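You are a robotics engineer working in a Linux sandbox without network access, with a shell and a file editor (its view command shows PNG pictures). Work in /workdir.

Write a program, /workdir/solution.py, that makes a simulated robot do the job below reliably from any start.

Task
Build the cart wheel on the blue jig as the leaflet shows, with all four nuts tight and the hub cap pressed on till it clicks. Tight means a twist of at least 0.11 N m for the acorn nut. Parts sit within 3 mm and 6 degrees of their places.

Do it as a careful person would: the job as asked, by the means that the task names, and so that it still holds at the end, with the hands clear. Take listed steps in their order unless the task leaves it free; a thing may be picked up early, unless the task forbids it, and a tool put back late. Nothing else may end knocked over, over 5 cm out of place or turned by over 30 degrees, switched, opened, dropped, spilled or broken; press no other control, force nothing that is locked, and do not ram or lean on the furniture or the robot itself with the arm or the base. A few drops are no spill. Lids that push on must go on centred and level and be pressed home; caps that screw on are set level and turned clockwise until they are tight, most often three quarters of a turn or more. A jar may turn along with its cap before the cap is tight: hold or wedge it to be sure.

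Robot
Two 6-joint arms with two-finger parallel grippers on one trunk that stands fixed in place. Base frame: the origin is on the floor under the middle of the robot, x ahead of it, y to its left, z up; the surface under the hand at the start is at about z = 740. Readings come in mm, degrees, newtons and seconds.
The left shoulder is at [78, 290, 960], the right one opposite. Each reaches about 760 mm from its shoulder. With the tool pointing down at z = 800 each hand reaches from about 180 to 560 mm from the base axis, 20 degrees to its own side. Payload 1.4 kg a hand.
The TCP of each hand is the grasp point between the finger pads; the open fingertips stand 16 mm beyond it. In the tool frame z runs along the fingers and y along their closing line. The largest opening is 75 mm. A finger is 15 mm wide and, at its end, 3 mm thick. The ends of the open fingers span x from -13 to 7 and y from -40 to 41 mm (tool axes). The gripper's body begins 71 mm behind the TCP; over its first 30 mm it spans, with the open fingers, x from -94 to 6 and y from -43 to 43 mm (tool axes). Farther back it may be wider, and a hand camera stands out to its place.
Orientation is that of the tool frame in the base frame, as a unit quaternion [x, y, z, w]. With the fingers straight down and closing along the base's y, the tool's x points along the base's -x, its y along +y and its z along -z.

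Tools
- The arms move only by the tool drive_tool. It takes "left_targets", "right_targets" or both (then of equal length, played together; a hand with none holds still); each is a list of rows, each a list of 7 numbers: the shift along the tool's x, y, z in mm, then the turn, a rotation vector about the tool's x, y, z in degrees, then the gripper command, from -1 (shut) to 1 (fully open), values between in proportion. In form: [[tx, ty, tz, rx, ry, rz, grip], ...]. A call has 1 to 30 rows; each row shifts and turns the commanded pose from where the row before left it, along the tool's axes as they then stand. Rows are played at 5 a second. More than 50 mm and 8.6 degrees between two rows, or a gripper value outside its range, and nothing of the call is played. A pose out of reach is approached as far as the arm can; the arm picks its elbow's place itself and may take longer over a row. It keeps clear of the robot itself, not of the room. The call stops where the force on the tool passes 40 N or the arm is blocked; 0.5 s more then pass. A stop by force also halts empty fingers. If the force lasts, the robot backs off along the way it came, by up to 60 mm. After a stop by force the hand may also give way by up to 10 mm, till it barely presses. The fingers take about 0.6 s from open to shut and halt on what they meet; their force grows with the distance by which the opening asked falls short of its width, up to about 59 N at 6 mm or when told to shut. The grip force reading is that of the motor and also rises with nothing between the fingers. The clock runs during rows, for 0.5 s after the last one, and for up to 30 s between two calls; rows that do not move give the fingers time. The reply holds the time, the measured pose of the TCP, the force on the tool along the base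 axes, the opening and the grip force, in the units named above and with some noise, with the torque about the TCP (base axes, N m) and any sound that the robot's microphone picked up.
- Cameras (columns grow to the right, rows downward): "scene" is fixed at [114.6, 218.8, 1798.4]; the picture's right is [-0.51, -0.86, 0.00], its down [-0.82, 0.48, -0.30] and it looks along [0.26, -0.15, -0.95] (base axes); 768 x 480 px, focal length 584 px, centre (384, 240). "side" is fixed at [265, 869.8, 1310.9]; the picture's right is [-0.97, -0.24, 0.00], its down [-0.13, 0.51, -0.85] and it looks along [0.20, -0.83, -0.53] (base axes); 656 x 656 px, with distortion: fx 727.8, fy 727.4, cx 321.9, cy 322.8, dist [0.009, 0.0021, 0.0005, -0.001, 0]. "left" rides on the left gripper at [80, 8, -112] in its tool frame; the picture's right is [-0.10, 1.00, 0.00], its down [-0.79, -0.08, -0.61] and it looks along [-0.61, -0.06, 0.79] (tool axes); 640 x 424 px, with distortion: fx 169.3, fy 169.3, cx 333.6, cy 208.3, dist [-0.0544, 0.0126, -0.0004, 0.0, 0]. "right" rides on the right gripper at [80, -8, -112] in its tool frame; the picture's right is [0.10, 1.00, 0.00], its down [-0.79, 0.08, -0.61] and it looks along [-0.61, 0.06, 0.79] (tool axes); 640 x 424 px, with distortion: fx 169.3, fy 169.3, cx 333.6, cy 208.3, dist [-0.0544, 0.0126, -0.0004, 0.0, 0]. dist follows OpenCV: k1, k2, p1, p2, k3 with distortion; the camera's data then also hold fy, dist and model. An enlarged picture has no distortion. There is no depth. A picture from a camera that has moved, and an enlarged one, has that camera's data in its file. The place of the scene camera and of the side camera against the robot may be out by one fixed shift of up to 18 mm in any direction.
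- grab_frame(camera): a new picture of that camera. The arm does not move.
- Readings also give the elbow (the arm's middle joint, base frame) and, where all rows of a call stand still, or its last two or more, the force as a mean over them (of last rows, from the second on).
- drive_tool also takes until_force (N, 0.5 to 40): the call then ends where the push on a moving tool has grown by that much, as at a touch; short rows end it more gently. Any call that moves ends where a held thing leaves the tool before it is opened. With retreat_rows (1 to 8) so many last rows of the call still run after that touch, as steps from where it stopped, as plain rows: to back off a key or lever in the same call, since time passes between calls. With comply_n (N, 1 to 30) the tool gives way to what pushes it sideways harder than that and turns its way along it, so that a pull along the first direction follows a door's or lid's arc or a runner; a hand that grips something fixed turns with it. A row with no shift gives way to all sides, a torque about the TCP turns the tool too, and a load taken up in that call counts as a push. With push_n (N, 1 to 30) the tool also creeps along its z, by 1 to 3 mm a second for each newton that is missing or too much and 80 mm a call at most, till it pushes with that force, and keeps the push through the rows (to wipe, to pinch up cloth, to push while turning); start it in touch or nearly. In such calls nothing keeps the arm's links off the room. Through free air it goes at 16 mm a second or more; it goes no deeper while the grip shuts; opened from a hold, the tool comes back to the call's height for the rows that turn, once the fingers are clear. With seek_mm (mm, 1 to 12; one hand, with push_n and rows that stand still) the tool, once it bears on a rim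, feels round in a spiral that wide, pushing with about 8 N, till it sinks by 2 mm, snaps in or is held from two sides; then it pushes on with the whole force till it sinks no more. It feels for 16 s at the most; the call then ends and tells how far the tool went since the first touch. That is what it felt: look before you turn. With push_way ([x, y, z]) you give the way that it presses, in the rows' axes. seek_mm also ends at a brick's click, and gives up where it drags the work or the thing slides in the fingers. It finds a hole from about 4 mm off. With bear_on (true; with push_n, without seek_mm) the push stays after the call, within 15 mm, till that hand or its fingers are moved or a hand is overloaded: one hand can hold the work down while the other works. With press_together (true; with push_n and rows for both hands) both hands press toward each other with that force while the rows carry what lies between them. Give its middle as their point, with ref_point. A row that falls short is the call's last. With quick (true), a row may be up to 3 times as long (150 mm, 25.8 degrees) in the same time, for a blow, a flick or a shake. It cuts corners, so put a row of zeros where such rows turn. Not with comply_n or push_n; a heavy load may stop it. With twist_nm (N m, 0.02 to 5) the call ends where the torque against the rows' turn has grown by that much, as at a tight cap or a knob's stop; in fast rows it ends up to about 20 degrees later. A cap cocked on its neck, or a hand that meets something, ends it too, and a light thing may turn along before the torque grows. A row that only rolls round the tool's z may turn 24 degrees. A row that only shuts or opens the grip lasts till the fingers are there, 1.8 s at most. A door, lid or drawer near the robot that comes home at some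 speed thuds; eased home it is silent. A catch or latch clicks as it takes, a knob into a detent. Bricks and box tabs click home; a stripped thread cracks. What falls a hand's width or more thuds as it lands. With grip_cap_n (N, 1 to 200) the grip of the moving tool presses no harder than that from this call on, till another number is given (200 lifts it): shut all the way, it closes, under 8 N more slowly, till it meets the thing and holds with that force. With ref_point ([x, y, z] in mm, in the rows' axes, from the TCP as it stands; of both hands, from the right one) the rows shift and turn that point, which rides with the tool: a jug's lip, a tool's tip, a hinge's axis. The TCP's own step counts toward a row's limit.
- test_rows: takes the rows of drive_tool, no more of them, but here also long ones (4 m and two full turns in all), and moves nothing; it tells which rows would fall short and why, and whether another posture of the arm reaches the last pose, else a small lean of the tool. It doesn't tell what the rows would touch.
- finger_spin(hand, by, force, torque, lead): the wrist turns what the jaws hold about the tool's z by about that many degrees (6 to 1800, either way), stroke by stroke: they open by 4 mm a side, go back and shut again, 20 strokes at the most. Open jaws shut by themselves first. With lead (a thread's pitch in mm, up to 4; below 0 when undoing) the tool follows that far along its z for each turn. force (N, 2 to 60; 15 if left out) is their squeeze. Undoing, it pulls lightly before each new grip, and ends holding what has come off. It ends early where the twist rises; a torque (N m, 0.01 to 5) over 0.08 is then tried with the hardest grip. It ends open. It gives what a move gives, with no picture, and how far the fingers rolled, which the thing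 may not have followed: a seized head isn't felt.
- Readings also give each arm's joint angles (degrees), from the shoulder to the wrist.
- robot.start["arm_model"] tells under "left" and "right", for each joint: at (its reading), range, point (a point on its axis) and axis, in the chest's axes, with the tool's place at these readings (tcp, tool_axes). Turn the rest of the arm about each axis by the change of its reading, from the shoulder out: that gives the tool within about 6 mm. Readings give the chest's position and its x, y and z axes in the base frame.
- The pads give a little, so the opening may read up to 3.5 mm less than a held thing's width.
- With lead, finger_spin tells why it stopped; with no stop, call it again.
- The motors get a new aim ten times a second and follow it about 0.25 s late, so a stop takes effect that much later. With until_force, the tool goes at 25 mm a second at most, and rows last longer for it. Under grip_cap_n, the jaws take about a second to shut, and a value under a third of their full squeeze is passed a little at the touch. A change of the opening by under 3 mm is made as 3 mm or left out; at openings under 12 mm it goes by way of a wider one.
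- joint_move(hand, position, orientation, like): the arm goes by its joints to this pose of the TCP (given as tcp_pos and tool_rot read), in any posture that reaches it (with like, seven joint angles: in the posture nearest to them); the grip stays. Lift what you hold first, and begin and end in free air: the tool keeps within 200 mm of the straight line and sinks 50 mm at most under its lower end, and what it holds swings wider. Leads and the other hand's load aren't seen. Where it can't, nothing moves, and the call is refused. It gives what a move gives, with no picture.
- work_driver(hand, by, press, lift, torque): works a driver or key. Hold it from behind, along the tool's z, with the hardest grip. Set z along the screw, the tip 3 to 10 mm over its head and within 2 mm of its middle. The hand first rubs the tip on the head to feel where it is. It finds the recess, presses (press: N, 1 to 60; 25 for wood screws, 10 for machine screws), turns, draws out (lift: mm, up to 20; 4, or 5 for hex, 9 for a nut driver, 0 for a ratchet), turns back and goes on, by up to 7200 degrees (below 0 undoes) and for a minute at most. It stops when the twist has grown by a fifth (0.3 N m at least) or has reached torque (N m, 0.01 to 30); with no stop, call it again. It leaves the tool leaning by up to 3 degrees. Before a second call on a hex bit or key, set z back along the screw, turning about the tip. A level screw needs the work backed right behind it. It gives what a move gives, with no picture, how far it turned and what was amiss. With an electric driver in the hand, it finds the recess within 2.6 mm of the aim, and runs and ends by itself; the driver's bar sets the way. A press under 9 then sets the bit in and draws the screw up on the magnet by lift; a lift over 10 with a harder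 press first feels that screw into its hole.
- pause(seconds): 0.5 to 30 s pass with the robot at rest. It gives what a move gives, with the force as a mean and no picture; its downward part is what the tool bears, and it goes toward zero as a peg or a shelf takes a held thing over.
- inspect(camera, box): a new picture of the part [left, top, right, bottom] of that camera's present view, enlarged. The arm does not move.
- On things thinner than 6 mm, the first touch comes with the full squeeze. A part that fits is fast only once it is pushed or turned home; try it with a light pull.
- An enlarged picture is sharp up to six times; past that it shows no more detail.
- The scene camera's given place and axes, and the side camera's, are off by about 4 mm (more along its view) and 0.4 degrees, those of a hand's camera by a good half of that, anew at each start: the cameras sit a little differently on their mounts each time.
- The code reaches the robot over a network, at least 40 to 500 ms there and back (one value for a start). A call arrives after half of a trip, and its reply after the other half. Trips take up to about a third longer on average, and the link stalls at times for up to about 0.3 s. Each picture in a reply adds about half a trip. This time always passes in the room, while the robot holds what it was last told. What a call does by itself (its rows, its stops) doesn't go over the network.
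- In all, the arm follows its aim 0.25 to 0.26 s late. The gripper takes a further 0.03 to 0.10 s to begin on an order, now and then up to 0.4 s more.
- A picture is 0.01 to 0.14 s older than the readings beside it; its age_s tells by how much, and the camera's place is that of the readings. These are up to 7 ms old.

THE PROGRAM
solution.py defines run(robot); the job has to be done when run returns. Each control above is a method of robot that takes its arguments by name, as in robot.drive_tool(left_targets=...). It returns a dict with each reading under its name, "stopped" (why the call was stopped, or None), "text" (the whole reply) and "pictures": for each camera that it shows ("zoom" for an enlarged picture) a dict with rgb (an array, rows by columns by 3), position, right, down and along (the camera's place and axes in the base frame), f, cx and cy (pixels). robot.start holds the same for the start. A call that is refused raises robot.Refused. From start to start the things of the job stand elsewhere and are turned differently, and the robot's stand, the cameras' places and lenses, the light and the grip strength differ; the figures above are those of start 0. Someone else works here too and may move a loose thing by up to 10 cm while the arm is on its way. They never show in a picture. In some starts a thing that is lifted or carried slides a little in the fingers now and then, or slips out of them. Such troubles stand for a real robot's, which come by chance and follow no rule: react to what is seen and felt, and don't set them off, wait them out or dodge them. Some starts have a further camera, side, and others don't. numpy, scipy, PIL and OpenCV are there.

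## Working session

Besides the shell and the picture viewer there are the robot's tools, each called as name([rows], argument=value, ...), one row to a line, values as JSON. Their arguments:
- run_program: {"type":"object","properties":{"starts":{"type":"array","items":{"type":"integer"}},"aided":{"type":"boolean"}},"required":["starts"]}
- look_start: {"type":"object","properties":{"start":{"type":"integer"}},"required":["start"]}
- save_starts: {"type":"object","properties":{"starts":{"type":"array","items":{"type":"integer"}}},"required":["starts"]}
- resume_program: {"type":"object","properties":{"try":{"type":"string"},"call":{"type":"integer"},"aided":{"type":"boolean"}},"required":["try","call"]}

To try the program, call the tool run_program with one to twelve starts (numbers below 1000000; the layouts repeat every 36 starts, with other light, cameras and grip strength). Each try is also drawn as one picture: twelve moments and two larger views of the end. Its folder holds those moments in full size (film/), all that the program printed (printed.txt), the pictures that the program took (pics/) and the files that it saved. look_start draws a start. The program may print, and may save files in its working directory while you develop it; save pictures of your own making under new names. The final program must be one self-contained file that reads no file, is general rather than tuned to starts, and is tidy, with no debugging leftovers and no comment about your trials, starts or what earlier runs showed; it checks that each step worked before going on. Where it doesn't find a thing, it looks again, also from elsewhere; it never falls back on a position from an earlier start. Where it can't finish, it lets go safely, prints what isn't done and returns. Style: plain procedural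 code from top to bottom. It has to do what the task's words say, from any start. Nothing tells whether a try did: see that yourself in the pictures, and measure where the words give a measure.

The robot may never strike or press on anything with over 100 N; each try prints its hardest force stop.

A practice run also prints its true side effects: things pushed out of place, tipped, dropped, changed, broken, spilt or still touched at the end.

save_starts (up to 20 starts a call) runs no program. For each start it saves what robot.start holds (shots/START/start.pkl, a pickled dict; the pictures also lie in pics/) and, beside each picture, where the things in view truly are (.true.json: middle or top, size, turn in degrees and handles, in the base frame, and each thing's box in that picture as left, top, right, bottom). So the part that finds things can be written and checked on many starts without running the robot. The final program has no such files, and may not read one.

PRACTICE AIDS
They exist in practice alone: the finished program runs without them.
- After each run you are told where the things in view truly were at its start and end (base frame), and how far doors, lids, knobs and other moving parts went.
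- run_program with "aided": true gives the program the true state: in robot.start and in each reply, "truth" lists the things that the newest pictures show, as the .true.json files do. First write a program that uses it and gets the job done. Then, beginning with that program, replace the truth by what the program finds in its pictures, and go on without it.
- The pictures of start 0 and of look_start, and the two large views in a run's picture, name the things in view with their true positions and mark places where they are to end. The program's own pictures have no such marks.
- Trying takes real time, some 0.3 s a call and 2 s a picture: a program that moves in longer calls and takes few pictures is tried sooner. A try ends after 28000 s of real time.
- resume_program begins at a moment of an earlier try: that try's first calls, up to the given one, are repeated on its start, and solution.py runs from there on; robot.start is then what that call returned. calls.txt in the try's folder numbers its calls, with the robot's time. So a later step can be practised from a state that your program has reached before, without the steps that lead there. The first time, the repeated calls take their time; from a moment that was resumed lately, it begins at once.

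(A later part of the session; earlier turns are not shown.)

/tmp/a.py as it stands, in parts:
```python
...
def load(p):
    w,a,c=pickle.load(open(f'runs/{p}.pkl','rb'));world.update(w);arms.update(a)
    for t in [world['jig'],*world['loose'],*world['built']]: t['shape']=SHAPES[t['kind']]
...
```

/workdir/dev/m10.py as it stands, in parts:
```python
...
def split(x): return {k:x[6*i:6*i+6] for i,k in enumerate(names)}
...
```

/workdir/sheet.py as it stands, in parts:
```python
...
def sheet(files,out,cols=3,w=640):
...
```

```bash
cd /workdir; sed -n 1,480p src/p8_place.py
```

```text
# ---------------------------------------------------------------- setting a part in

# height of the seat on the jig; heights over it at which the part meets its guide, and at which the fingers let it go
Seat = namedtuple('Seat', 'height entry release')
SEATS = {
    'bolt': Seat(35.9, 4.6, 0),
    'lower bearing': Seat(12.8, 59.5, 0),
    'spacer': Seat(24.8, 47.5, 0),
    'red rim half': Seat(10.7, 17, 0),
    'upper bearing': Seat(54, 18.3, 7),
    'tyre': Seat(14, 28.5, 13),
    'white rim half': Seat(44.3, 21.7, 11),
    'washer': Seat(47.3, 10.5, 3.5),
    'nut': Seat(50.3, 7.8, 7),
    'seal': Seat(66.6, 5.7, 0),
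    'cap': Seat(48.1, 25.9, 11.9),
}
# a part is on its guide when it is this far under the entry, and this near to its axis
GUIDED = {'nut': (-0.5, 1.3), 'seal': (0.9, 1.6)}
# level faces of the wheel: what they belong to, what covers them, and their height and radii
FACES = [('jig', 'red rim half', (10, 15, 80)), ('red rim half', 'white rim half', (44.2, 24, 60)),
         ('tyre', None, (55.3, 72, 92)), ('white rim half', None, (47.3, 25, 52))]
WATCHES = [(-10, 200, 128), (-80, 200, 112), (30, 205, 155)]
PITCH = 1.25
NUT_OPENING = 25
TIGHT = 0.35    # N m as read, of which the joints' friction takes up to half

# kind: radius and height at which the fingertips press on it, and their opening
PRESSES = {
    'upper bearing': (0, 12, 17),
    'tyre': (83, 41, 0),
    'white rim half': (65, 14.6, 0),
    'seal': (0, 7.8, 17),
    'cap': (0, 30.7, 8),
}


def adopt(view):
    """Takes the view's measured pose for that of its hand."""
    arm = arms[view['hand']]
    if min(norm(arm['q'] - q) for q, _, _ in arm['sightings']) > 10:
        record(view)
    arm['patch'] = view['pose'] @ inv(model_pose(view['hand'], arm['q'], arm['play']))


def watch(hand, place=WATCHES[0], way=travel):
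    """Sets the hand's camera to look at the jig from the side."""
    spot = world['jig']['pose'][:3, 3] + np.multiply(place, [1, SIDE[hand], 1])
    target = within_reach(hand, spot, heading(hand, spot), 25)
    if norm(untwist(inv(target) @ hand_pose(hand))) > 20:
        way(hand, target, opening=0)


def against_built(views, fixed, point, reach, screens=()):
    """Measures the views' poses against fixed things, and adopts them; gives those views for which this has worked."""
    playing = [(thing, [0.3, 0.3, 0, 0, 0, 0.3]) for thing in fixed if thing['kind'] == 'white rim half']
    unsure = views
    for wide, patched in ((reach, True), (14, False), (14, True)):
        for view in unsure:
            arm = arms[view['hand']]
            view['pose'] = hand_pose(view['hand']) if patched else model_pose(view['hand'], arm['q'], arm['play'])
            align(view, fixed, point, wide, screens)
        if unsure:
            fit(views, fixed, [(view, [2, 2, 2, 0.5, 0.5, 0.5]) for view in views] + playing, screens)
            unsure = [view for view in views if view['match'] <= 0.42]
    if unsure: dbg('UNSURE', [(v['hand'], v['match'], v['count']) for v in views])  #D
    views = [view for view in views if view['match'] > 0.42]
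    DEV['was'] = [untwist(inv(hand_pose(v['hand'])) @ v['pose'])[:3] for v in views]  #D
    for view in views:
        adopt(view)
    return views


def sight(part, reach=3):
    """Both cameras measure their hands and the part, held or not, against what is built."""
    fixed, size = [thing for thing in assembly() if thing is not part], KINDS[part['kind']].outer
    span = 2.2 * size + 110 if size > 50 else 150 if any(thing['kind'] == 'red rim half' for thing in fixed) else 115
    views = [view for view in (look(hand, apply(place_of(part), (0, 0, -3)), span) for hand in SIDE) if view]
    views, part['match'] = against_built(views, fixed, place_of(part)[:3, 3], reach, [part]), 0
    if not views:
        return False
    before = part['pose']  #D
    found = (measure_held if part['holder'] else measure_built)(views, part, fixed)
    dbg('sight', DEV['fits'], [(t['kind'][:3], round(t['match'], 2), t['count']) for t in (*fixed, part) if t['count'] > 100 or t is part], untwist(inv(before) @ part['pose']), *DEV['was'])  #D
    return found


def sight_surely(part, reach, content):
    """Sights the part, and again from other places until content says that this will do."""
    found = sight(part, reach)
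    for place in (*WATCHES[1:], WATCHES[0]):
        if found and content(part):
            break
        watch(OTHER[part['hand']], place, move)
        found = sight(part, 8)
    return found


def facing(part, seat, yaw):
    """The seat, turned so that the hand holds the part on it with that yaw."""
    return seat @ pose(rz(yaw - yaw_of(over(part, seat, 0))))


def swing_of(nut, seat):
    """The hand's first and last yaw in a stroke that turns the nut."""
    others = [thing for thing in assembly() if thing is not nut]
    merits = [merit(nut['holder'], over(nut, facing(nut, seat, yaw), 0), 26, others) for yaw in YAWS]
    return best_swing(np.array(merits))[1:]


def turned_seat(part, seat):
    """The seat, turned to that one of its equal positions which suits the holding hand best."""
    kind, hand = part['kind'], part['holder']
    if kind == 'nut':
        return facing(part, seat, swing_of(part, seat)[0])
    _, entry, release = SEATS[kind]
    seats = [seat @ pose(rz(yaw)) for yaw in range(0, 360, KINDS[kind].symmetry or 5)]
    merits = [merit(hand, over(part, turned, release), GRIPS[kind].width + 10, assembly())
              - 3 * out_of_sight(hand, over(part, turned, entry), apply(seat, (0, 0, entry))) for turned in seats]
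    return seats[np.argmax(merits)]


def out_of_sight(hand, target, point):
    """Whether the hub hides the point from the hand's camera."""
    hub = shape(tubes=[(0, 20, 0, 68)])
    point, eye = apply(inv(world['jig']['pose']), [point, (target @ arms[hand]['mount'])[:3, 3]])
    return hidden(point[None], eye, hub, 0)[0]


def over(part, seat, height):
    """The hand's pose that holds the part at that height over the seat."""
    return shift(z=height) @ seat @ inv(part['pose'])


def offset(part, seat):
    """Shift and turn of the part from its seat, in the world's axes."""
    place = place_of(part)
    return np.r_[place[:3, 3] - seat[:3, 3], untwist(place @ inv(seat))[3:]]


def line_up(part, seat, entry):
    """Corrects the hand until the part would meet its guide, if the shoulder alone lowered it."""
    kind = part['kind']
    lean = 1.2 if KINDS[kind].outer > 50 else 2.5
    keyed = KINDS[kind].symmetry > 0 and kind != 'nut'
    allowed = np.array([0.7, 0.7, 1.5, lean, lean, 4 if not keyed else 2.2 if kind == 'bolt' else 0.8])
    for nudges in (3, 3, 2, 0):
        sight(part, 3)
        for count in range(nudges + 1):
            miss = offset(part, seat if keyed else seat @ pose(rz(yaw_of(place_of(part)) - yaw_of(seat))))
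            gap = miss[2] - entry
            miss[:2] += shoulder_way(part['holder'], place_of(part)[:3, 3])[0][:2] * gap
            miss[2] = gap - np.clip(gap, 2, 6)
            good = norm(miss / allowed) < 1.5
            if good or count == nudges:
                break
            nudge(part['holder'], -miss, part['pose'][:3, 3], allowed)
        dbg('   line', count, gap, miss)  #D
        if good and count == 0:
            return


def wiggle(part, seat, height, push, shake, turns=2):
    """Presses the part towards that height over its seat, with a small circling force to free it."""
    hand, point = part['holder'], place_of(part)[:3, 3]
    arm, miss, step = arms[hand], offset(part, seat), np.zeros(6)
    wish = -np.r_[1.3 * miss[:2], np.clip(miss[2] - height, 0, 10), miss[3:]]
    rows = jacobian(hand, arm['q'], point)
    if push > 2 or turns == 1:
        step = np.linalg.solve(rows, wish * [0.3, 0.3, 1, 0.5, 0.5, 0])
    else:
        step[[1, 3, 4]] = np.linalg.solve(rows[:3, [1, 3, 4]], wish[:3])
    step /= max(abs(step).max() / 4, 1)
    arm['side'] = np.eye(6)[1] + np.clip(step, -1, 1) * [0, 0, 1, 0, 0, 0]
    middle = arm['q'] + step + trail(hand, arm['side'])
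    send(hand, [middle + bend(hand, point, rz(60 * k) @ [shake * share, 0, -push])
                for k, share in enumerate([0, 0.7, *[1] * (6 * turns - 3), 0.7, 0.4, 0])])


def on_guide(part):
    depth, slack = GUIDED.get(part['kind'], (2.5, 3))
    miss = offset(part, part['seat'])
    return miss[2] < SEATS[part['kind']].entry - depth and norm(miss[:2]) < slack


def enter(part):
    """Brings the part onto its guide, with another try wherever it comes to rest beside it."""
    hand, seat, entry = part['holder'], part['seat'], SEATS[part['kind']].entry
    for _ in range(6):
        move(hand, over(part, seat, entry + 5), pace=6, free=offset(part, seat)[2] > entry + 3)
        line_up(part, seat, entry)
        sink(hand, place_of(part)[:3, 3], offset(part, seat)[2] - entry + (3.25 if part['kind'] == 'nut' else 4.75))
        for shake in (1, 2, 0):
            found = sight(part)
            dbg('   enter', offset(part, seat), arms[hand]['force'])  #D
            if found and on_guide(part):
                return
            if shake == 0 or norm(offset(part, seat)[:2]) > 2.6:
                break
            wiggle(part, seat, entry - 5, 2, shake)
    raise Trouble(f"the {part['kind']} does not go into its place")


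def lead_down(part):
    """Leads the part down its guide as far as the fingers have room, pressing harder while it sticks."""
    seat, height, push = part['seat'], SEATS[part['kind']].release, 1
    while push < (5 if part['kind'] == 'washer' else 34) and on_guide(part) and offset(part, seat)[2] > height + 0.8:
        before = offset(part, seat)[2]
        wiggle(part, seat, height - 2, push, 1, 1)
        stuck = before - offset(part, seat)[2] < 4
        if stuck or not on_guide(part) or offset(part, seat)[2] < height + 0.8:
            sight(part)
        dbg('   lead', push, offset(part, seat), arms[part['holder']]['force'])  #D
        push += 3 * stuck


def set_in(part):
    """Brings the part down its guide, and again if it comes up when the strain is taken out of the arm."""
    for _ in range(4):
        if not on_guide(part):
            enter(part)
        lead_down(part)
        low = offset(part, part['seat'])[:3]
        relax(part['holder'])
        if norm(offset(part, part['seat'])[:3] - low) > 2:
            dbg('   JUMP', offset(part, part['seat'])[:3] - low, arms[part['holder']]['q'][2])  #D
            sight(part)
        if on_guide(part) and offset(part, part['seat'])[2] < low[2] + 2:
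            return
        dbg('   AGAIN', offset(part, part['seat']))  #D
    raise Trouble(f"the {part['kind']} does not stay in its place")


def let_go(part, least_match):
    """Opens the fingers and looks where the part has come to rest; False if it is not seen over its seat."""
    open_hand(part)
    if part['kind'] in FALLEN or norm(offset(part, part['seat'])[:2]) > 20:
        return False
    world['built'].append(part)
    sight_surely(part, 3, lambda _: seated(part) or part['match'] > 0.7)
    dbg('RESTS', part['kind'], offset(part, part['seat']), part['match'])  #D
    return part['match'] > least_match


def grip_again(part):
    """Grips a part that rests short of its seat, as it was held before."""
    hand, kind, seat = part['hand'], part['kind'], part['seat']
    target = shift(*offset(part, seat)[:3]) @ seat @ inv(part['grip'])
    above = shift(z=max(-miss_of(hand, target, CORNER)[2], 20)) @ target
    move(hand, above, target, pace=8, opening=GRIPS[kind].width + 12)
    sight(part)
    settle(hand, shift(*offset(part, seat)[:3]) @ seat @ inv(part['grip']), CORNER, (1.2, 1.2, 0.8, 2, 2, 2))
    close_on(hand, kind, hand_pose(hand))
    hold(hand, part, part['grip'])
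    if not holds(hand, kind):
        raise Slip(f'the fingers have missed the {kind}')
    sight(part)


def press(part, spot, opening, force):
    """Presses on a spot of the part with the fingertips."""
    hand, goal = part['hand'], pose(at=spot)
    target = max((pose(pointing(yaw, tilt), spot) @ shift(*-CORNER) for yaw in YAWS for tilt in range(12, 50, 6)),
                 key=lambda p: merit(hand, shift(z=3) @ p, opening, assembly()) + 3 * abs(p[2, 2]))
    tip = {'holder': hand, 'pose': inv(target) @ goal}
    move(hand, over(tip, goal, max(offset(tip, goal)[2], 20)), over(tip, goal, 8), pace=10, opening=opening)
    sight(part)
    settle(hand, over(tip, goal, 4), CORNER, (0.9, 0.9, 2, 3, 3, 5))
    sink(hand, spot, offset(tip, goal)[2] + 2)
    for push in np.linspace(0, force, 5)[1:]:
        wiggle(tip, goal, -3, push, 1, 1)
        dbg('   press', push, offset(tip, goal), arms[hand]['force'])  #D
        if part['kind'] == 'cap' and clicked():
            break
    relax(hand)
    move(hand, shift(z=30) @ hand_pose(hand), pace=8)
    sight_surely(part, 3, lambda _: seated(part) or part['match'] > 0.7)
    dbg('PRESSED', part['kind'], offset(part, part['seat']), part['match'])  #D


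def clicked():
    return any('snap' in sound or 'click' in sound for sound in world['heard'])


def seated(part):
    miss = offset(part, part['seat'])
    return norm(miss[:2]) < 2.5 and miss[2] < (1 if part['kind'] in PRESSES else 1.4) and norm(miss[3:5]) < 4


def count_in(part):
    """A part that has been seen on its seat serves as a landmark from then on, unless it is covered."""
    kind, seat = part['kind'], part['seat']
    slack = offset(part, seat)[:2] * (kind in ('tyre', 'white rim half', 'washer'))
    part['pose'] = shift(*slack) @ seat @ pose(rz(yaw_of(part['pose']) - yaw_of(seat)))
    part['shape'] = BUILT_SHAPES.get(kind, part['shape'])


def press_home(part):
    """Presses a part that has stopped short of its seat, on its highest side if it is wide or cocked."""
    for force in (20, 26, 30, 30):
        if seated(part) and (part['kind'] != 'cap' or clicked()):
            return
        radius, top, opening = PRESSES[part['kind']]
        if not radius and norm(offset(part, part['seat'])[3:5]) > 3:
            radius, opening = KINDS[part['kind']].outer - 4.5, 0
        spots = apply(part['pose'], corners(12, 2 * radius, top))
        press(part, spots[spots[:, 2].argmax()], opening, force)


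def swing(hand, holding, first, last, step, push=0):
    """Turns the hand about a stud from one yaw to another; holding gives its pose for a yaw."""
    yaws = first + (last - first) * eased(int(abs(last - first) / step) + 2)
    path = [joints_for(hand, holding(yaw)) for yaw in yaws]
    pressing = [bend(hand, apply(holding(first), CORNER), [0, 0, -push], q) for q in path]
    follow(hand, path, extra=pressing, free=False, quick=step > 5)


def start_nut(nut):
    """Turns the nut onto its bolt until it holds against a light pull. Its seat turns with it."""
    hand, seat, entry = nut['holder'], nut['seat'], SEATS['nut'].entry
    first, last = swing_of(nut, seat)
    for _ in range(6):
        enter(nut)
        swing(hand, lambda yaw: over(nut, facing(nut, seat, yaw), entry - 1.5), first, last, 4, 2.5)
        relax(hand)
        move(hand, shift(z=8) @ hand_pose(hand), pace=3, free=False)
        found, miss = sight(nut), offset(nut, seat)
        dbg('   pulled', first, last, miss)  #D
        if found and miss[2] < entry + 0.8 and norm(miss[:2]) < 2:
            nut.update(seat=facing(nut, seat, yaw_of(hand_pose(hand))), started=True)
            relax(hand)
            return
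    raise Trouble('a nut does not catch its thread')


def torque_on(hand, seat):
    """The torque with which the hand turns something clockwise about the seat, its joints' friction included."""
    arm = arms[hand]
    return (arm['moment'] + np.cross(hand_pose(hand)[:3, 3] - seat[:3, 3], arm['force']) / 1000)[2]


def stroke(hand, holding, seat, start, end, step):
    """Turns the gripped nut in steps. Tells whether it resisted: by its torque, or by prising the jaws apart."""
    width = arms[hand]['width']
    yaws = np.linspace(start, end, max(int((start - end) / step + 0.7), 1) + 1)
    for first, last in zip(yaws, yaws[1:]):
        swing(hand, holding, first, last, 9 if step > 30 else 4)
        dbg('   stroke', first, yaw_of(hand_pose(hand)), arms[hand]['width'], arms[hand]['moment'][2], torque_on(hand, seat), miss_of(hand, holding(last), CORNER)[:3])  #D
        if torque_on(hand, seat) > TIGHT or arms[hand]['width'] > width + 0.8:
            return True
    return False


def plan_strokes(nut):
    """The hand that best turns the nut, its tilt, and its first and last yaw."""
    others, plans = [thing for thing in assembly() if thing is not nut], []
    for hand, tilt in itertools.product(SIDE, range(18, 55, 6)):
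        grasps = [grasp_at('nut', nut['seat'], yaw, tilt, 0, 2) for yaw in YAWS]
        worth, *ends = best_swing(np.array([merit(hand, grasp, NUT_OPENING, others) for grasp in grasps]))
        plans.append((worth - 0.05 * tilt, hand, tilt, *ends))
    dbg('plan', max(plans))  #D
    return max(plans)[1:]


def tighten(nut):
    """Turns the nut down stroke by stroke, until it is seated and has resisted in two strokes running."""
    hand, tilt, first, last = plan_strokes(nut)
    nut['hand'], seat = hand, nut['seat']
    height, flat = offset(nut, seat)[2], yaw_of(nut['pose']) + 30

    def holding(yaw):
        return grasp_at('nut', seat, yaw, tilt, 0, max(height, 0) + 1)
    watch(OTHER[hand])
    travel(hand, shift(z=30) @ holding(last), NUT_OPENING)
    unseen, resisted, astride = 360, False, False
    for _ in range(3000 // (first - last) + 10):
        start = first + 5 - (first + 5 - flat) % 60
        start += 60 * (start < last + 15)
        swing(hand, lambda yaw: shift(z=0 if astride else 30) @ holding(yaw), yaw_of(hand_pose(hand)), start, 9)
        if not astride:
            sight(nut, 6)
            move(hand, holding(start), pace=8)
        if (unseen > 300 or resisted or not astride) and sight(nut):
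            height, unseen = (height + offset(nut, seat)[2]) / 2, 0
            dbg('   nut', height, offset(nut, seat), nut['match'])  #D
        settle(hand, holding(start), CORNER, (2.5, 2.5, 2, 3, 3, 6), 2)
        set_fingers(hand, 0, 3, grip_cap_n=GRIPS['nut'].squeeze)
        was, astride = resisted, holds(hand, 'nut')
        resisted = astride and stroke(hand, holding, seat, start, last, 7 if was else 20 if height < 0.9 else 120)
        if astride:
            flat = yaw_of(hand_pose(hand))
            unseen, height = unseen + start - flat, height - (start - flat) * PITCH / 360
            nut['pose'] = seat @ pose(rz(flat - 30 - yaw_of(seat)), (0, 0, max(height, 0)))
        relax(hand, NUT_OPENING)
        done = was and resisted and height < 1
        astride = astride and norm(miss_of(hand, holding(flat), CORNER)[:2]) < 6
        if done or not astride:
            dbg('   lifted', done)  #D
            move(hand, shift(z=30) @ hand_pose(hand), pace=8)
        if done:
            return
    raise Trouble('a nut does not get tight')


def carry(part):
    """Holds a part that has been taken over its seat, the other hand watching."""
    kind, hand = part['kind'], part['holder']
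    watch(OTHER[hand])
    part['seat'] = turned_seat(part, part['seat'])
    travel(hand, over(part, part['seat'], max(SEATS[kind].entry + 18, PIN_TOP + 12 - SEATS[kind].height)))
    if not sight_surely(part, 8, lambda _: True):
        raise Trouble(f'the {kind} is not to be seen in the fingers')
    if joint_room(hand, over(part, part['seat'], SEATS[kind].entry)) < -3:
        raise Trouble(f'the {kind} lies askew in the fingers')


def held_flat(part):
    """Whether the hand leans so far that its camera would lose a washer behind the wheel's rim."""
    return part['kind'] == 'washer' and abs(hand_pose(part['holder'])[2, 2]) < np.cos(45 * RAD)


def bring(part):
    """Brings a part onto its guide and down it; False if it has ended somewhere else."""
    try:
        if 'grip' in part:
            grip_again(part)
        elif not take(part):
            return False
        elif part['kind'] in FALLEN or held_flat(part):
            put_back(part)
            return False
        else:
            carry(part)
        (start_nut if part['kind'] == 'nut' else set_in)(part)
        return let_go(part, 0.4)
    except Slip as slip:
        print(slip)
        dbg('SLIP', place_of(part)[:3, 3])  #D
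        return let_go(part, 0.6)
    except Trouble as trouble:
        if not part['holder']:
            raise
        print(trouble)
        dbg('PUT BACK', trouble)  #D
        put_back(part)
        return False


def resting_near(views, kind, middle, spots):
    """The part of that kind that best fits the views, if it rested on one of the spots round the middle."""
    trials = []
    for yaw in range(0, KINDS[kind].symmetry or 1, 20):
        thing = thing_of(kind, pose(rz(yaw), middle))
        step_by, score = best_shift(views, [thing], spots - middle, assembly())
        trials.append((score, step_by @ thing['pose']))
    thing['pose'] = max(trials, key=lambda trial: trial[0])[1]
    locate(views, thing, 2, assembly(), 10, 2)
    return {**thing, 'pose': stood(thing, middle[2])}


def find_on_wheel(kind):
    """Looks for a small part that has fallen onto a level face of what is built."""
    built, jig = [thing['kind'] for thing in [world['jig'], *world['built']]], world['jig']['pose']
    faces = [face for owner, cover, face in FACES if owner in built and cover not in built]
    hub, studs = apply(jig, (0, 0, 45)), apply(jig, [(*stud, 0) for stud in STUDS])
    for place in WATCHES:
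        if kind not in missing() or KINDS[kind].outer > 25:
            return
        for hand in SIDE:
            watch(hand, place)
        views = against_built([view for view in (look(hand, hub, 280) for hand in SIDE) if view], assembly(), hub, 8)
        trials = []
        for height, inner, outer in faces if views else ():
            spots = level_grid(outer, 1.5)
            spots = apply(jig, spots[(inner < norm(spots, axis=1)) & (norm(spots, axis=1) < outer)] + [0, 0, height])
            for middle in apply(jig, corners(8, inner + outer, height)):
                near = spots[norm(spots - middle, axis=1) < outer / 2]
                trials += [resting_near(views, name, middle, near) for name in KINDS if upright(name) == kind]
```

```bash
cd /workdir; sed -n 480,500p src/p8_place.py; cat dev/off.py; ls runs/060_start33/pics | wc -l; ls runs/060_start33/pics | tail -5; tail -130 runs/060_start33/calls.txt | cut -c1-110 | awk 'NR%3==0'
```

```text
                trials += [resting_near(views, name, middle, near) for name in KINDS if upright(name) == kind]
        dbg('on wheel', [(t['pose'][:3, 3].round(), round(t['match'], 2), t['count']) for t in trials if t['match'] > 0.5])  #D
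        for thing in sorted(trials, key=lambda trial: -trial['match']):
            off_studs = norm((studs - thing['pose'][:3, 3])[:, :2], axis=1).min() > 9
            if thing['match'] > 0.7 and thing['count'] > 25 and off_studs:
                note(thing)


def search(kind, near):
    """Looks for a missing part on the table and on the wheel, beginning near a place."""
    if norm(near[:2] - world['jig']['pose'][:2, 3]) < 100:
        find_on_wheel(kind)
    survey(near, kind)


def seat_of(kind, stud):
    return world['jig']['pose'] @ pose(rz(30 if kind == 'bolt' else 0), (*stud, SEATS[kind].height))


def next_part(kind, stud):
    """A loose part of that kind, with its seat: one that lies on the wheel, or else the nearest."""
# offline helpers
import sys,glob,pickle,copy,time,os
os.chdir('/workdir');sys.path.insert(0,'/workdir')
for _f in sorted(glob.glob('src/p[0-9]*.py')): exec(compile(open(_f).read(),_f,'exec'))
for _f in glob.glob('v/[ab].png'): os.remove(_f)
np.set_printoptions(precision=2,suppress=True,linewidth=200)
from sheet import sheet
def dbg(*a): print(*[f'{x:.2f}' if isinstance(x,(float,np.floating)) else x for x in a])
def keep(*a,**k): pass
import functools
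@functools.lru_cache(None)
def records(run,tag=None):
    run=run if run.startswith('runs') else 'runs/'+run;out=[]
    with open(run+'/views.pkl','rb') as f:
        while True:
            try: r=pickle.load(f)
            except (EOFError,pickle.UnpicklingError): break
            r['run']=run
            if tag in (None,r['tag']): out.append(r)
    return out
def revive(r,pre=False):
    for h in SIDE: arms.setdefault(h,{})['mount']=r['mounts'][h]
    global hand_pose
    if "patch" not in arms["left"]: hand_pose=lambda h:np.eye(4)
    nv=len(r['views']);V,T=(r['pre'][:nv],r['pre'][nv:]) if pre else (r['views'],r['things'])
    fs=sorted(glob.glob(r['run']+'/pics/*_zoom.png'),key=lambda f:int(f.split('/')[-1].split('_')[0]))
    if len(fs)>max(v['n'] for x in records(r['run']) for v in x['views']) and not os.path.exists(r['run']+'/state_cal.pkl'): fs=fs[1:]
    V=[dict({'mount':r['mounts'][v['hand']],**copy.deepcopy(v)},rgb=cv2.imread(fs[v['n']-1])[...,::-1].copy(),slopes={}) for v in V]
    T=[dict(copy.deepcopy(t),shape=(BUILT_SHAPES if t['kind'] in BUILT_SHAPES and 'seat' in t and abs(t['pose'][2,3]-t['seat'][2,3])<.3 else SHAPES)[t['kind']] if t['kind'] in SHAPES else finger_shape(V[0]['width'])) for t in T]
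    return V,T
def draw(v,things=(),views=None,screens=(),k=1,crop=None,gamma=1,text=''):
    im=(255*(v['rgb'][...,::-1]/255.)**gamma).astype('u1');im=cv2.resize(im,None,fx=k,fy=k,interpolation=cv2.INTER_CUBIC);views=views or [v];box=None
    for t in things:
        sc=[*things,*screens]+([fingers_of(u) for u in views] if t['kind']!='fingers' else [])
        p,s,n=visible_edges(v,t,views,sc)
        if not len(p): continue
        d,w=nearest_edges(v,s,n,2)
        for u,g in zip(s,(abs(d)<1.3)&(w>.5)): cv2.circle(im,tuple(int(x) for x in (u+.5)*k*8-4),8,(0,255,0) if g else (255,0,255),-1,cv2.LINE_AA,3)
        if t is crop: box=s
    if box is not None:
        lo,hi=box.min(0)*k,box.max(0)*k;m=(lo+hi)/2;r=int((hi-lo).max()*.7+10);im=cv2.getRectSubPix(im,(2*r,2*r),(float(m[0]),float(m[1])))
        im=cv2.resize(im,(400,400),interpolation=cv2.INTER_AREA if r>200 else cv2.INTER_CUBIC)
    cv2.putText(im,f"{v['call']} {text}",(3,16),0,.55,(0,255,255),1);return im
1058
993_zoom.png
995_zoom.json
995_zoom.png
998_zoom.json
998_zoom.png
983 1192.4 s drive_tool
986 1196.0 s inspect
989 1201.1 s drive_tool
992 1203.9 s inspect
995 1208.9 s drive_tool
998 1211.2 s inspect
1001 1216.2 s drive_tool
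1004 1218.6 s inspect
1007 1224.4 s drive_tool
1010 1228.7 s inspect
1013 1233.4 s inspect
1016 1238.9 s drive_tool
1019 1242.8 s drive_tool
1022 1249.6 s drive_tool
1025 1257.9 s drive_tool
1028 1260.7 s inspect
1031 1268.5 s drive_tool
1034 1273.6 s drive_tool
1037 1277.2 s inspect
1040 1282.4 s drive_tool
1043 1285.4 s inspect
1046 1290.4 s drive_tool
1049 1292.8 s inspect
1052 1297.8 s drive_tool
1055 1300.1 s inspect
1058 1306.1 s drive_tool
1061 1310.4 s inspect
1064 1315.2 s inspect
1067 1320.8 s drive_tool
1070 1324.6 s drive_tool
1073 1331.5 s drive_tool
1076 1339.8 s drive_tool
1079 1342.6 s inspect
1082 1350.4 s drive_tool
1085 1355.5 s drive_tool
1088 1359.0 s inspect
1091 1364.2 s drive_tool
1094 1367.0 s inspect
1097 1372.0 s drive_tool
1100 1374.4 s inspect
1103 1379.4 s drive_tool
1106 1381.8 s inspect
1109 1386.8 s drive_tool
```

```bash
cd /workdir; cat sheet.py; python - <<'E'
import glob,json,numpy as np,cv2
from sheet import sheet
# pictures of start 33 that look at the washer's final place, and those of start 34 that look at the cap
def near(run,P,lo=0):
    out=[]
    for f in sorted(glob.glob(f'runs/{run}/pics/*_zoom.json'),key=lambda f:int(f.split('/')[-1].split('_')[0])):
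        d=json.load(open(f)); n=int(f.split('/')[-1].split('_')[0])
        R=np.array([d['right'],d['down'],d['along']]); s=R@(np.array(P)-d['position'])
        if s[2]>0 and n>=lo:
            u=s[:2]/s[2]*d['f']+[d['cx'],d['cy']]
            if 0<u[0]<640 and 0<u[1]<424: out.append((n,round(d['f']),u.round().tolist(),np.round(d['position']).tolist()))
    return out
for x in near('060_start33',(703,228,755)): print(x)
E
```

```text
import sys,cv2,numpy as np
def sheet(files,out,cols=3,w=640):
    ims=[]
    for f in files:
        im=cv2.imread(f) if isinstance(f,str) else f
        if im is None: im=np.zeros((400,640,3),np.uint8)
        im=cv2.resize(im,(w,int(im.shape[0]*w/im.shape[1])),interpolation=cv2.INTER_AREA if im.shape[1]>w else cv2.INTER_CUBIC)
        if isinstance(f,str): cv2.putText(im,f[-36:],(3,14),0,0.45,(0,255,255),1)
        ims.append(im)
    h=max(i.shape[0] for i in ims)
    ims=[np.pad(i,((0,h-i.shape[0]),(0,0),(0,0))) for i in ims]
    while len(ims)%cols: ims.append(np.zeros_like(ims[0]))
    cv2.imwrite(out,np.vstack([np.hstack(ims[i:i+cols]) for i in range(0,len(ims),cols)]))
if __name__=='__main__':
    sheet(sys.argv[4:],sys.argv[1],int(sys.argv[2]),int(sys.argv[3]))
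(10, 243, [403.0, 284.0], [269.0, 126.0, 1049.0])
(17, 403, [597.0, 327.0], [334.0, 70.0, 917.0])
(36, 506, [336.0, 383.0], [306.0, -97.0, 1021.0])
(38, 304, [269.0, 353.0], [404.0, -132.0, 948.0])
(41, 408, [453.0, 409.0], [343.0, -19.0, 920.0])
(50, 842, [185.0, 405.0], [350.0, -374.0, 988.0])
(53, 485, [206.0, 378.0], [400.0, -266.0, 925.0])
(59, 221, [358.0, 313.0], [324.0, 212.0, 1067.0])
(70, 997, [470.0, 288.0], [324.0, 212.0, 1067.0])
(78, 221, [528.0, 347.0], [311.0, -260.0, 1077.0])
(98, 221, [269.0, 310.0], [332.0, 406.0, 1068.0])
(101, 221, [583.0, 345.0], [301.0, -444.0, 1076.0])
(105, 221, [443.0, 301.0], [304.0, 33.0, 1061.0])
(109, 221, [464.0, 320.0], [307.0, -83.0, 1059.0])
(111, 221, [272.0, 215.0], [434.0, 360.0, 1042.0])
(112, 967, [441.0, 178.0], [434.0, 360.0, 1042.0])
(113, 984, [331.0, 155.0], [434.0, 360.0, 1042.0])
(114, 954, [549.0, 215.0], [434.0, 360.0, 1042.0])
(120, 221, [403.0, 221.0], [422.0, 143.0, 1041.0])
(124, 991, [517.0, 245.0], [559.0, 119.0, 829.0])
(126, 992, [560.0, 229.0], [562.0, 131.0, 799.0])
(128, 1001, [560.0, 215.0], [560.0, 132.0, 790.0])
(138, 997, [552.0, 105.0], [560.0, 134.0, 811.0])
(141, 221, [325.0, 317.0], [296.0, 285.0, 1069.0])
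(151, 221, [207.0, 253.0], [387.0, 504.0, 1044.0])
(155, 990, [604.0, 325.0], [540.0, 90.0, 829.0])
(176, 221, [326.0, 318.0], [296.0, 286.0, 1070.0])
(186, 221, [273.0, 217.0], [437.0, 360.0, 1039.0])
(205, 956, [320.0, 347.0], [390.0, -221.0, 939.0])
(254, 937, [162.0, 327.0], [390.0, -219.0, 938.0])
(281, 221, [459.0, 318.0], [303.0, -81.0, 1062.0])
(386, 917, [133.0, 373.0], [390.0, -217.0, 938.0])
(435, 221, [206.0, 251.0], [386.0, 505.0, 1048.0])
(455, 935, [141.0, 401.0], [387.0, -219.0, 941.0])
(497, 373, [359.0, 335.0], [415.0, -56.0, 958.0])
(501, 371, [362.0, 394.0], [415.0, -54.0, 891.0])
(506, 371, [366.0, 402.0], [415.0, -53.0, 891.0])
(511, 371, [366.0, 399.0], [416.0, -52.0, 891.0])
(515, 371, [365.0, 399.0], [417.0, -53.0, 891.0])
(518, 371, [365.0, 407.0], [416.0, -53.0, 887.0])
(521, 371, [365.0, 409.0], [416.0, -53.0, 886.0])
(524, 370, [368.0, 409.0], [416.0, -53.0, 886.0])
(527, 369, [366.0, 408.0], [416.0, -52.0, 887.0])
(530, 369, [367.0, 408.0], [416.0, -52.0, 887.0])
(535, 369, [369.0, 408.0], [417.0, -53.0, 887.0])
(539, 369, [368.0, 408.0], [417.0, -54.0, 887.0])
(542, 369, [368.0, 410.0], [416.0, -54.0, 887.0])
(546, 369, [367.0, 410.0], [416.0, -53.0, 886.0])
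(549, 369, [367.0, 407.0], [417.0, -52.0, 885.0])
(552, 368, [365.0, 408.0], [416.0, -52.0, 887.0])
(555, 368, [364.0, 410.0], [416.0, -52.0, 886.0])
(558, 368, [365.0, 410.0], [415.0, -52.0, 886.0])
(561, 368, [365.0, 410.0], [417.0, -51.0, 886.0])
(564, 368, [366.0, 409.0], [416.0, -52.0, 887.0])
(569, 368, [362.0, 410.0], [417.0, -52.0, 887.0])
(572, 368, [364.0, 411.0], [417.0, -52.0, 887.0])
(575, 368, [364.0, 412.0], [417.0, -52.0, 887.0])
(578, 368, [365.0, 411.0], [418.0, -51.0, 887.0])
(581, 368, [366.0, 409.0], [416.0, -52.0, 887.0])
(585, 368, [365.0, 410.0], [416.0, -52.0, 887.0])
(588, 368, [366.0, 411.0], [416.0, -52.0, 886.0])
(591, 368, [366.0, 411.0], [416.0, -52.0, 886.0])
(594, 368, [366.0, 409.0], [417.0, -52.0, 887.0])
(599, 368, [364.0, 410.0], [416.0, -51.0, 887.0])
(602, 368, [364.0, 411.0], [416.0, -51.0, 887.0])
(605, 368, [365.0, 411.0], [416.0, -52.0, 886.0])
(608, 368, [365.0, 412.0], [416.0, -51.0, 886.0])
(617, 221, [527.0, 351.0], [311.0, -259.0, 1075.0])
(636, 371, [353.0, 359.0], [417.0, -62.0, 941.0])
(639, 367, [351.0, 394.0], [418.0, -58.0, 888.0])
(645, 367, [352.0, 395.0], [420.0, -59.0, 885.0])
(648, 367, [350.0, 405.0], [418.0, -59.0, 880.0])
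(651, 367, [350.0, 411.0], [418.0, -59.0, 875.0])
(654, 367, [351.0, 417.0], [418.0, -60.0, 864.0])
(680, 706, [176.0, 324.0], [388.0, -219.0, 940.0])
(683, 733, [178.0, 377.0], [388.0, -219.0, 940.0])
(687, 757, [197.0, 385.0], [388.0, -219.0, 940.0])
(690, 761, [189.0, 417.0], [388.0, -219.0, 940.0])
(693, 768, [195.0, 423.0], [388.0, -219.0, 940.0])
(732, 338, [378.0, 380.0], [353.0, 344.0, 924.0])
(734, 325, [390.0, 371.0], [352.0, 341.0, 893.0])
(736, 299, [393.0, 343.0], [353.0, 338.0, 867.0])
(741, 327, [395.0, 371.0], [352.0, 337.0, 891.0])
(743, 279, [567.0, 294.0], [396.0, 106.0, 952.0])
(744, 339, [245.0, 291.0], [386.0, -221.0, 941.0])
(746, 281, [575.0, 316.0], [398.0, 106.0, 914.0])
(747, 375, [260.0, 345.0], [386.0, -221.0, 942.0])
(749, 281, [567.0, 320.0], [398.0, 99.0, 915.0])
(750, 382, [267.0, 344.0], [386.0, -221.0, 942.0])
(752, 281, [566.0, 322.0], [398.0, 100.0, 914.0])
(753, 385, [266.0, 346.0], [386.0, -221.0, 942.0])
(755, 281, [566.0, 334.0], [398.0, 99.0, 905.0])
(756, 389, [267.0, 364.0], [386.0, -221.0, 942.0])
(758, 281, [567.0, 339.0], [397.0, 99.0, 897.0])
(759, 393, [267.0, 373.0], [386.0, -221.0, 942.0])
(764, 317, [572.0, 361.0], [399.0, 101.0, 934.0])
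(765, 394, [269.0, 373.0], [386.0, -221.0, 942.0])
(787, 417, [566.0, 77.0], [357.0, 10.0, 922.0])
(790, 417, [570.0, 73.0], [359.0, 11.0, 911.0])
(795, 417, [560.0, 76.0], [359.0, 9.0, 911.0])
(799, 417, [566.0, 72.0], [360.0, 9.0, 912.0])
(803, 417, [586.0, 78.0], [359.0, 10.0, 904.0])
(806, 417, [600.0, 82.0], [358.0, 10.0, 892.0])
(811, 493, [629.0, 86.0], [344.0, 0.0, 931.0])
(829, 854, [322.0, 361.0], [390.0, -218.0, 940.0])
(884, 608, [604.0, 211.0], [395.0, 25.0, 874.0])
(885, 816, [187.0, 332.0], [392.0, -219.0, 940.0])
(887, 619, [614.0, 246.0], [394.0, 23.0, 855.0])
(888, 876, [206.0, 401.0], [392.0, -219.0, 940.0])
(890, 618, [613.0, 245.0], [395.0, 23.0, 855.0])
(891, 877, [212.0, 401.0], [392.0, -219.0, 940.0])
(894, 614, [618.0, 245.0], [396.0, 23.0, 852.0])
(895, 885, [214.0, 409.0], [392.0, -219.0, 940.0])
(898, 618, [616.0, 245.0], [395.0, 24.0, 853.0])
(899, 877, [212.0, 407.0], [392.0, -219.0, 940.0])
(902, 618, [612.0, 259.0], [394.0, 24.0, 847.0])
(905, 614, [610.0, 275.0], [393.0, 25.0, 840.0])
(910, 592, [609.0, 339.0], [396.0, 26.0, 876.0])
(929, 221, [326.0, 322.0], [294.0, 285.0, 1072.0])
(939, 221, [209.0, 252.0], [386.0, 504.0, 1045.0])
(957, 583, [160.0, 409.0], [393.0, -220.0, 938.0])
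(973, 978, [384.0, 142.0], [580.0, 145.0, 815.0])
(975, 221, [395.0, 224.0], [423.0, 150.0, 1037.0])
(977, 221, [276.0, 222.0], [432.0, 358.0, 1041.0])
(979, 221, [357.0, 314.0], [321.0, 215.0, 1070.0])
(982, 221, [491.0, 209.0], [383.0, -4.0, 1022.0])
(984, 221, [269.0, 316.0], [335.0, 408.0, 1066.0])
(986, 221, [491.0, 228.0], [399.0, -55.0, 1034.0])
(988, 221, [210.0, 256.0], [384.0, 505.0, 1044.0])
(991, 221, [438.0, 302.0], [301.0, 32.0, 1058.0])
(993, 221, [313.0, 348.0], [256.0, 320.0, 1079.0])
(995, 221, [409.0, 358.0], [244.0, 94.0, 1074.0])
(998, 221, [466.0, 325.0], [305.0, -83.0, 1055.0])
(1000, 221, [558.0, 272.0], [415.0, -204.0, 1044.0])
(1002, 221, [471.0, 373.0], [245.0, -137.0, 1078.0])
(1004, 221, [527.0, 352.0], [314.0, -253.0, 1075.0])
(1008, 221, [541.0, 379.0], [236.0, -351.0, 1086.0])
(1010, 221, [586.0, 347.0], [304.0, -446.0, 1074.0])
(1016, 432, [252.0, 359.0], [390.0, -219.0, 941.0])
(1021, 603, [283.0, 356.0], [323.0, -222.0, 922.0])
(1024, 263, [560.0, 284.0], [431.0, 243.0, 963.0])
(1025, 351, [248.0, 373.0], [429.0, -220.0, 968.0])
(1027, 221, [487.0, 205.0], [382.0, 0.0, 1026.0])
(1030, 221, [492.0, 236.0], [398.0, -55.0, 1029.0])
(1033, 221, [439.0, 304.0], [302.0, 33.0, 1057.0])
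(1035, 221, [402.0, 222.0], [423.0, 143.0, 1036.0])
(1037, 221, [465.0, 321.0], [306.0, -83.0, 1060.0])
(1040, 221, [404.0, 357.0], [243.0, 97.0, 1078.0])
(1042, 221, [359.0, 316.0], [324.0, 211.0, 1066.0])
(1044, 221, [559.0, 270.0], [415.0, -205.0, 1044.0])
(1046, 221, [468.0, 372.0], [243.0, -135.0, 1080.0])
(1048, 221, [528.0, 350.0], [312.0, -256.0, 1076.0])
(1050, 221, [273.0, 219.0], [434.0, 360.0, 1039.0])
(1052, 221, [312.0, 350.0], [257.0, 322.0, 1075.0])
(1054, 221, [268.0, 314.0], [334.0, 408.0, 1067.0])
(1057, 221, [540.0, 380.0], [235.0, -352.0, 1084.0])
(1061, 221, [207.0, 254.0], [385.0, 508.0, 1045.0])
(1063, 221, [586.0, 347.0], [300.0, -444.0, 1072.0])
(1069, 433, [251.0, 357.0], [387.0, -222.0, 938.0])
(1073, 604, [285.0, 357.0], [321.0, -221.0, 924.0])
(1076, 262, [560.0, 282.0], [433.0, 240.0, 965.0])
(1077, 353, [245.0, 372.0], [428.0, -223.0, 968.0])
(1079, 221, [493.0, 207.0], [381.0, -4.0, 1024.0])
(1082, 221, [492.0, 240.0], [397.0, -58.0, 1028.0])
(1085, 221, [439.0, 305.0], [301.0, 32.0, 1058.0])
(1087, 221, [400.0, 224.0], [421.0, 145.0, 1035.0])
(1089, 221, [465.0, 321.0], [308.0, -81.0, 1059.0])
(1092, 221, [405.0, 359.0], [243.0, 96.0, 1076.0])
(1094, 221, [360.0, 317.0], [323.0, 209.0, 1066.0])
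(1097, 221, [563.0, 271.0], [418.0, -208.0, 1042.0])
(1099, 221, [469.0, 373.0], [244.0, -135.0, 1079.0])
(1101, 221, [528.0, 351.0], [313.0, -259.0, 1076.0])
(1103, 221, [270.0, 222.0], [434.0, 362.0, 1036.0])
(1105, 221, [312.0, 351.0], [258.0, 320.0, 1076.0])
(1107, 221, [268.0, 313.0], [335.0, 406.0, 1065.0])
(1109, 221, [539.0, 381.0], [235.0, -352.0, 1084.0])
(1113, 221, [206.0, 254.0], [386.0, 507.0, 1044.0])
(1115, 221, [588.0, 347.0], [302.0, -444.0, 1074.0])
(1121, 434, [250.0, 359.0], [389.0, -221.0, 939.0])
(1125, 609, [287.0, 356.0], [319.0, -220.0, 922.0])
(1128, 257, [548.0, 274.0], [433.0, 242.0, 965.0])
(1129, 358, [246.0, 372.0], [425.0, -223.0, 968.0])
(1131, 221, [491.0, 206.0], [381.0, -2.0, 1024.0])
(1134, 221, [492.0, 236.0], [398.0, -56.0, 1029.0])
(1137, 221, [441.0, 303.0], [301.0, 30.0, 1058.0])
(1139, 221, [401.0, 224.0], [420.0, 142.0, 1039.0])
(1142, 221, [466.0, 323.0], [308.0, -81.0, 1058.0])
(1145, 221, [404.0, 358.0], [245.0, 98.0, 1075.0])
(1147, 221, [359.0, 315.0], [325.0, 211.0, 1066.0])
(1149, 221, [561.0, 270.0], [417.0, -207.0, 1044.0])
(1151, 221, [469.0, 373.0], [243.0, -136.0, 1078.0])
(1153, 221, [528.0, 351.0], [311.0, -257.0, 1074.0])
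(1155, 221, [269.0, 218.0], [437.0, 363.0, 1036.0])
(1157, 221, [312.0, 350.0], [254.0, 319.0, 1077.0])
(1159, 221, [268.0, 313.0], [334.0, 406.0, 1063.0])
(1161, 221, [539.0, 379.0], [237.0, -353.0, 1083.0])
(1165, 221, [206.0, 253.0], [386.0, 507.0, 1043.0])
(1167, 221, [587.0, 347.0], [303.0, -445.0, 1074.0])
```

```bash
cd /workdir; cat > dev/raw.py <<'E'
# raw.py run n n ... : saved zoom pictures by number, turned upright
import sys,os,cv2
sys.path.insert(0,'/workdir'); os.chdir('/workdir')
from sheet import sheet
ims=[]
for n in sys.argv[2:]:
    im=cv2.imread(f'runs/{sys.argv[1]}/pics/{int(n):03d}_zoom.png')[::-1,::-1].copy(); cv2.putText(im,n,(3,22),0,.8,(0,255,255),2); ims.append(im)
sheet(ims,'v/a.png',int(os.environ.get('C',3)),int(os.environ.get('W',520)))
E
ls runs/060_start33/pics | sort -n | awk -F_ '$1>=108 && $1<=200 && /png/{printf $1" "} END{print ""}'; ls runs/060_start33/pics | sort -n | awk -F_ '$1>=960 && $1<=985 && /png/{printf $1" "}'; C=4 W=460 python dev/raw.py 060_start33 70 111 112 113 124 128 138 155 186 973 975 977
```

```text
109 111 112 113 114 117 118 120 121 124 126 128 138 141 151 152 155 158 163 173 176 186 187 190 192 194 200 
960 962 963 965 966 970 971 973 975 977 979 982 984 
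```

View /workdir/v/a.png

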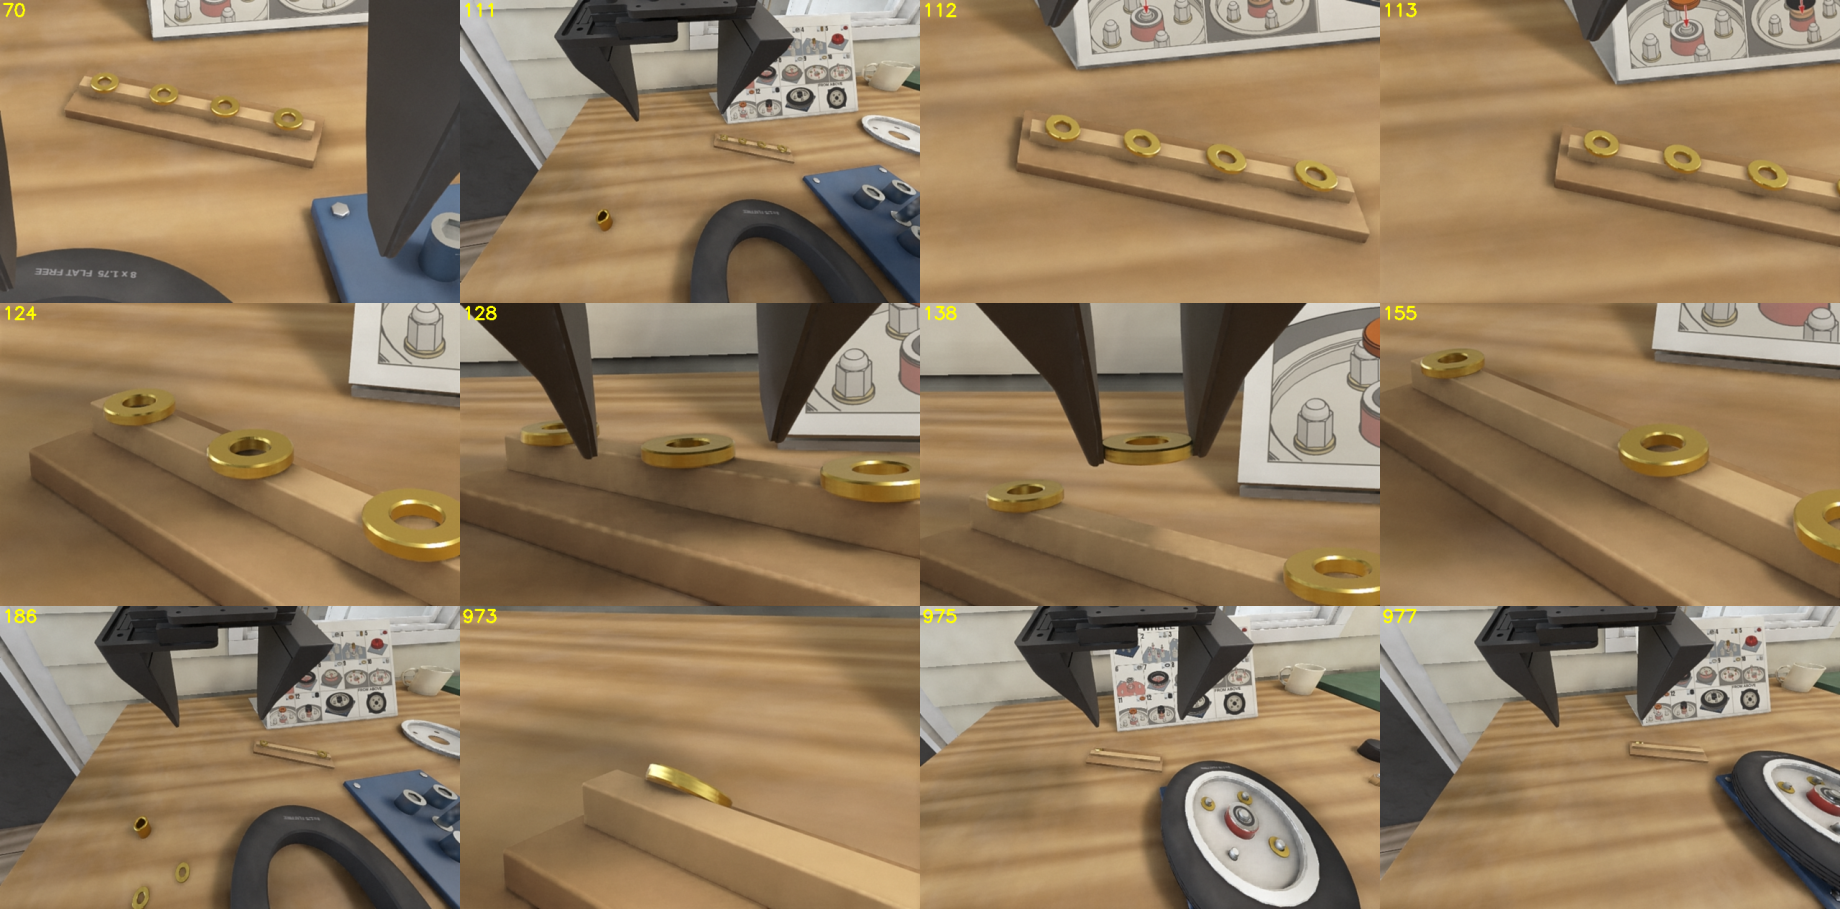

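```bash
cd /workdir; ls runs/060_start33/pics | sort -n | awk -F_ '$1>=805 && $1<=960 && /png/{printf $1" "} END{print ""}'; C=4 W=460 python dev/raw.py 060_start33 435 497 636 732 741 743 764 765 787 829 929 939
```

```text
805 806 810 811 813 816 819 822 825 828 829 831 832 836 837 840 841 843 844 847 848 852 853 856 857 859 860 862 863 865 866 870 871 873 875 877 879 882 884 885 887 888 890 891 894 895 898 899 902 903 905 906 910 911 913 916 918 927 929 939 940 942 944 948 951 954 956 957 959 960 
```

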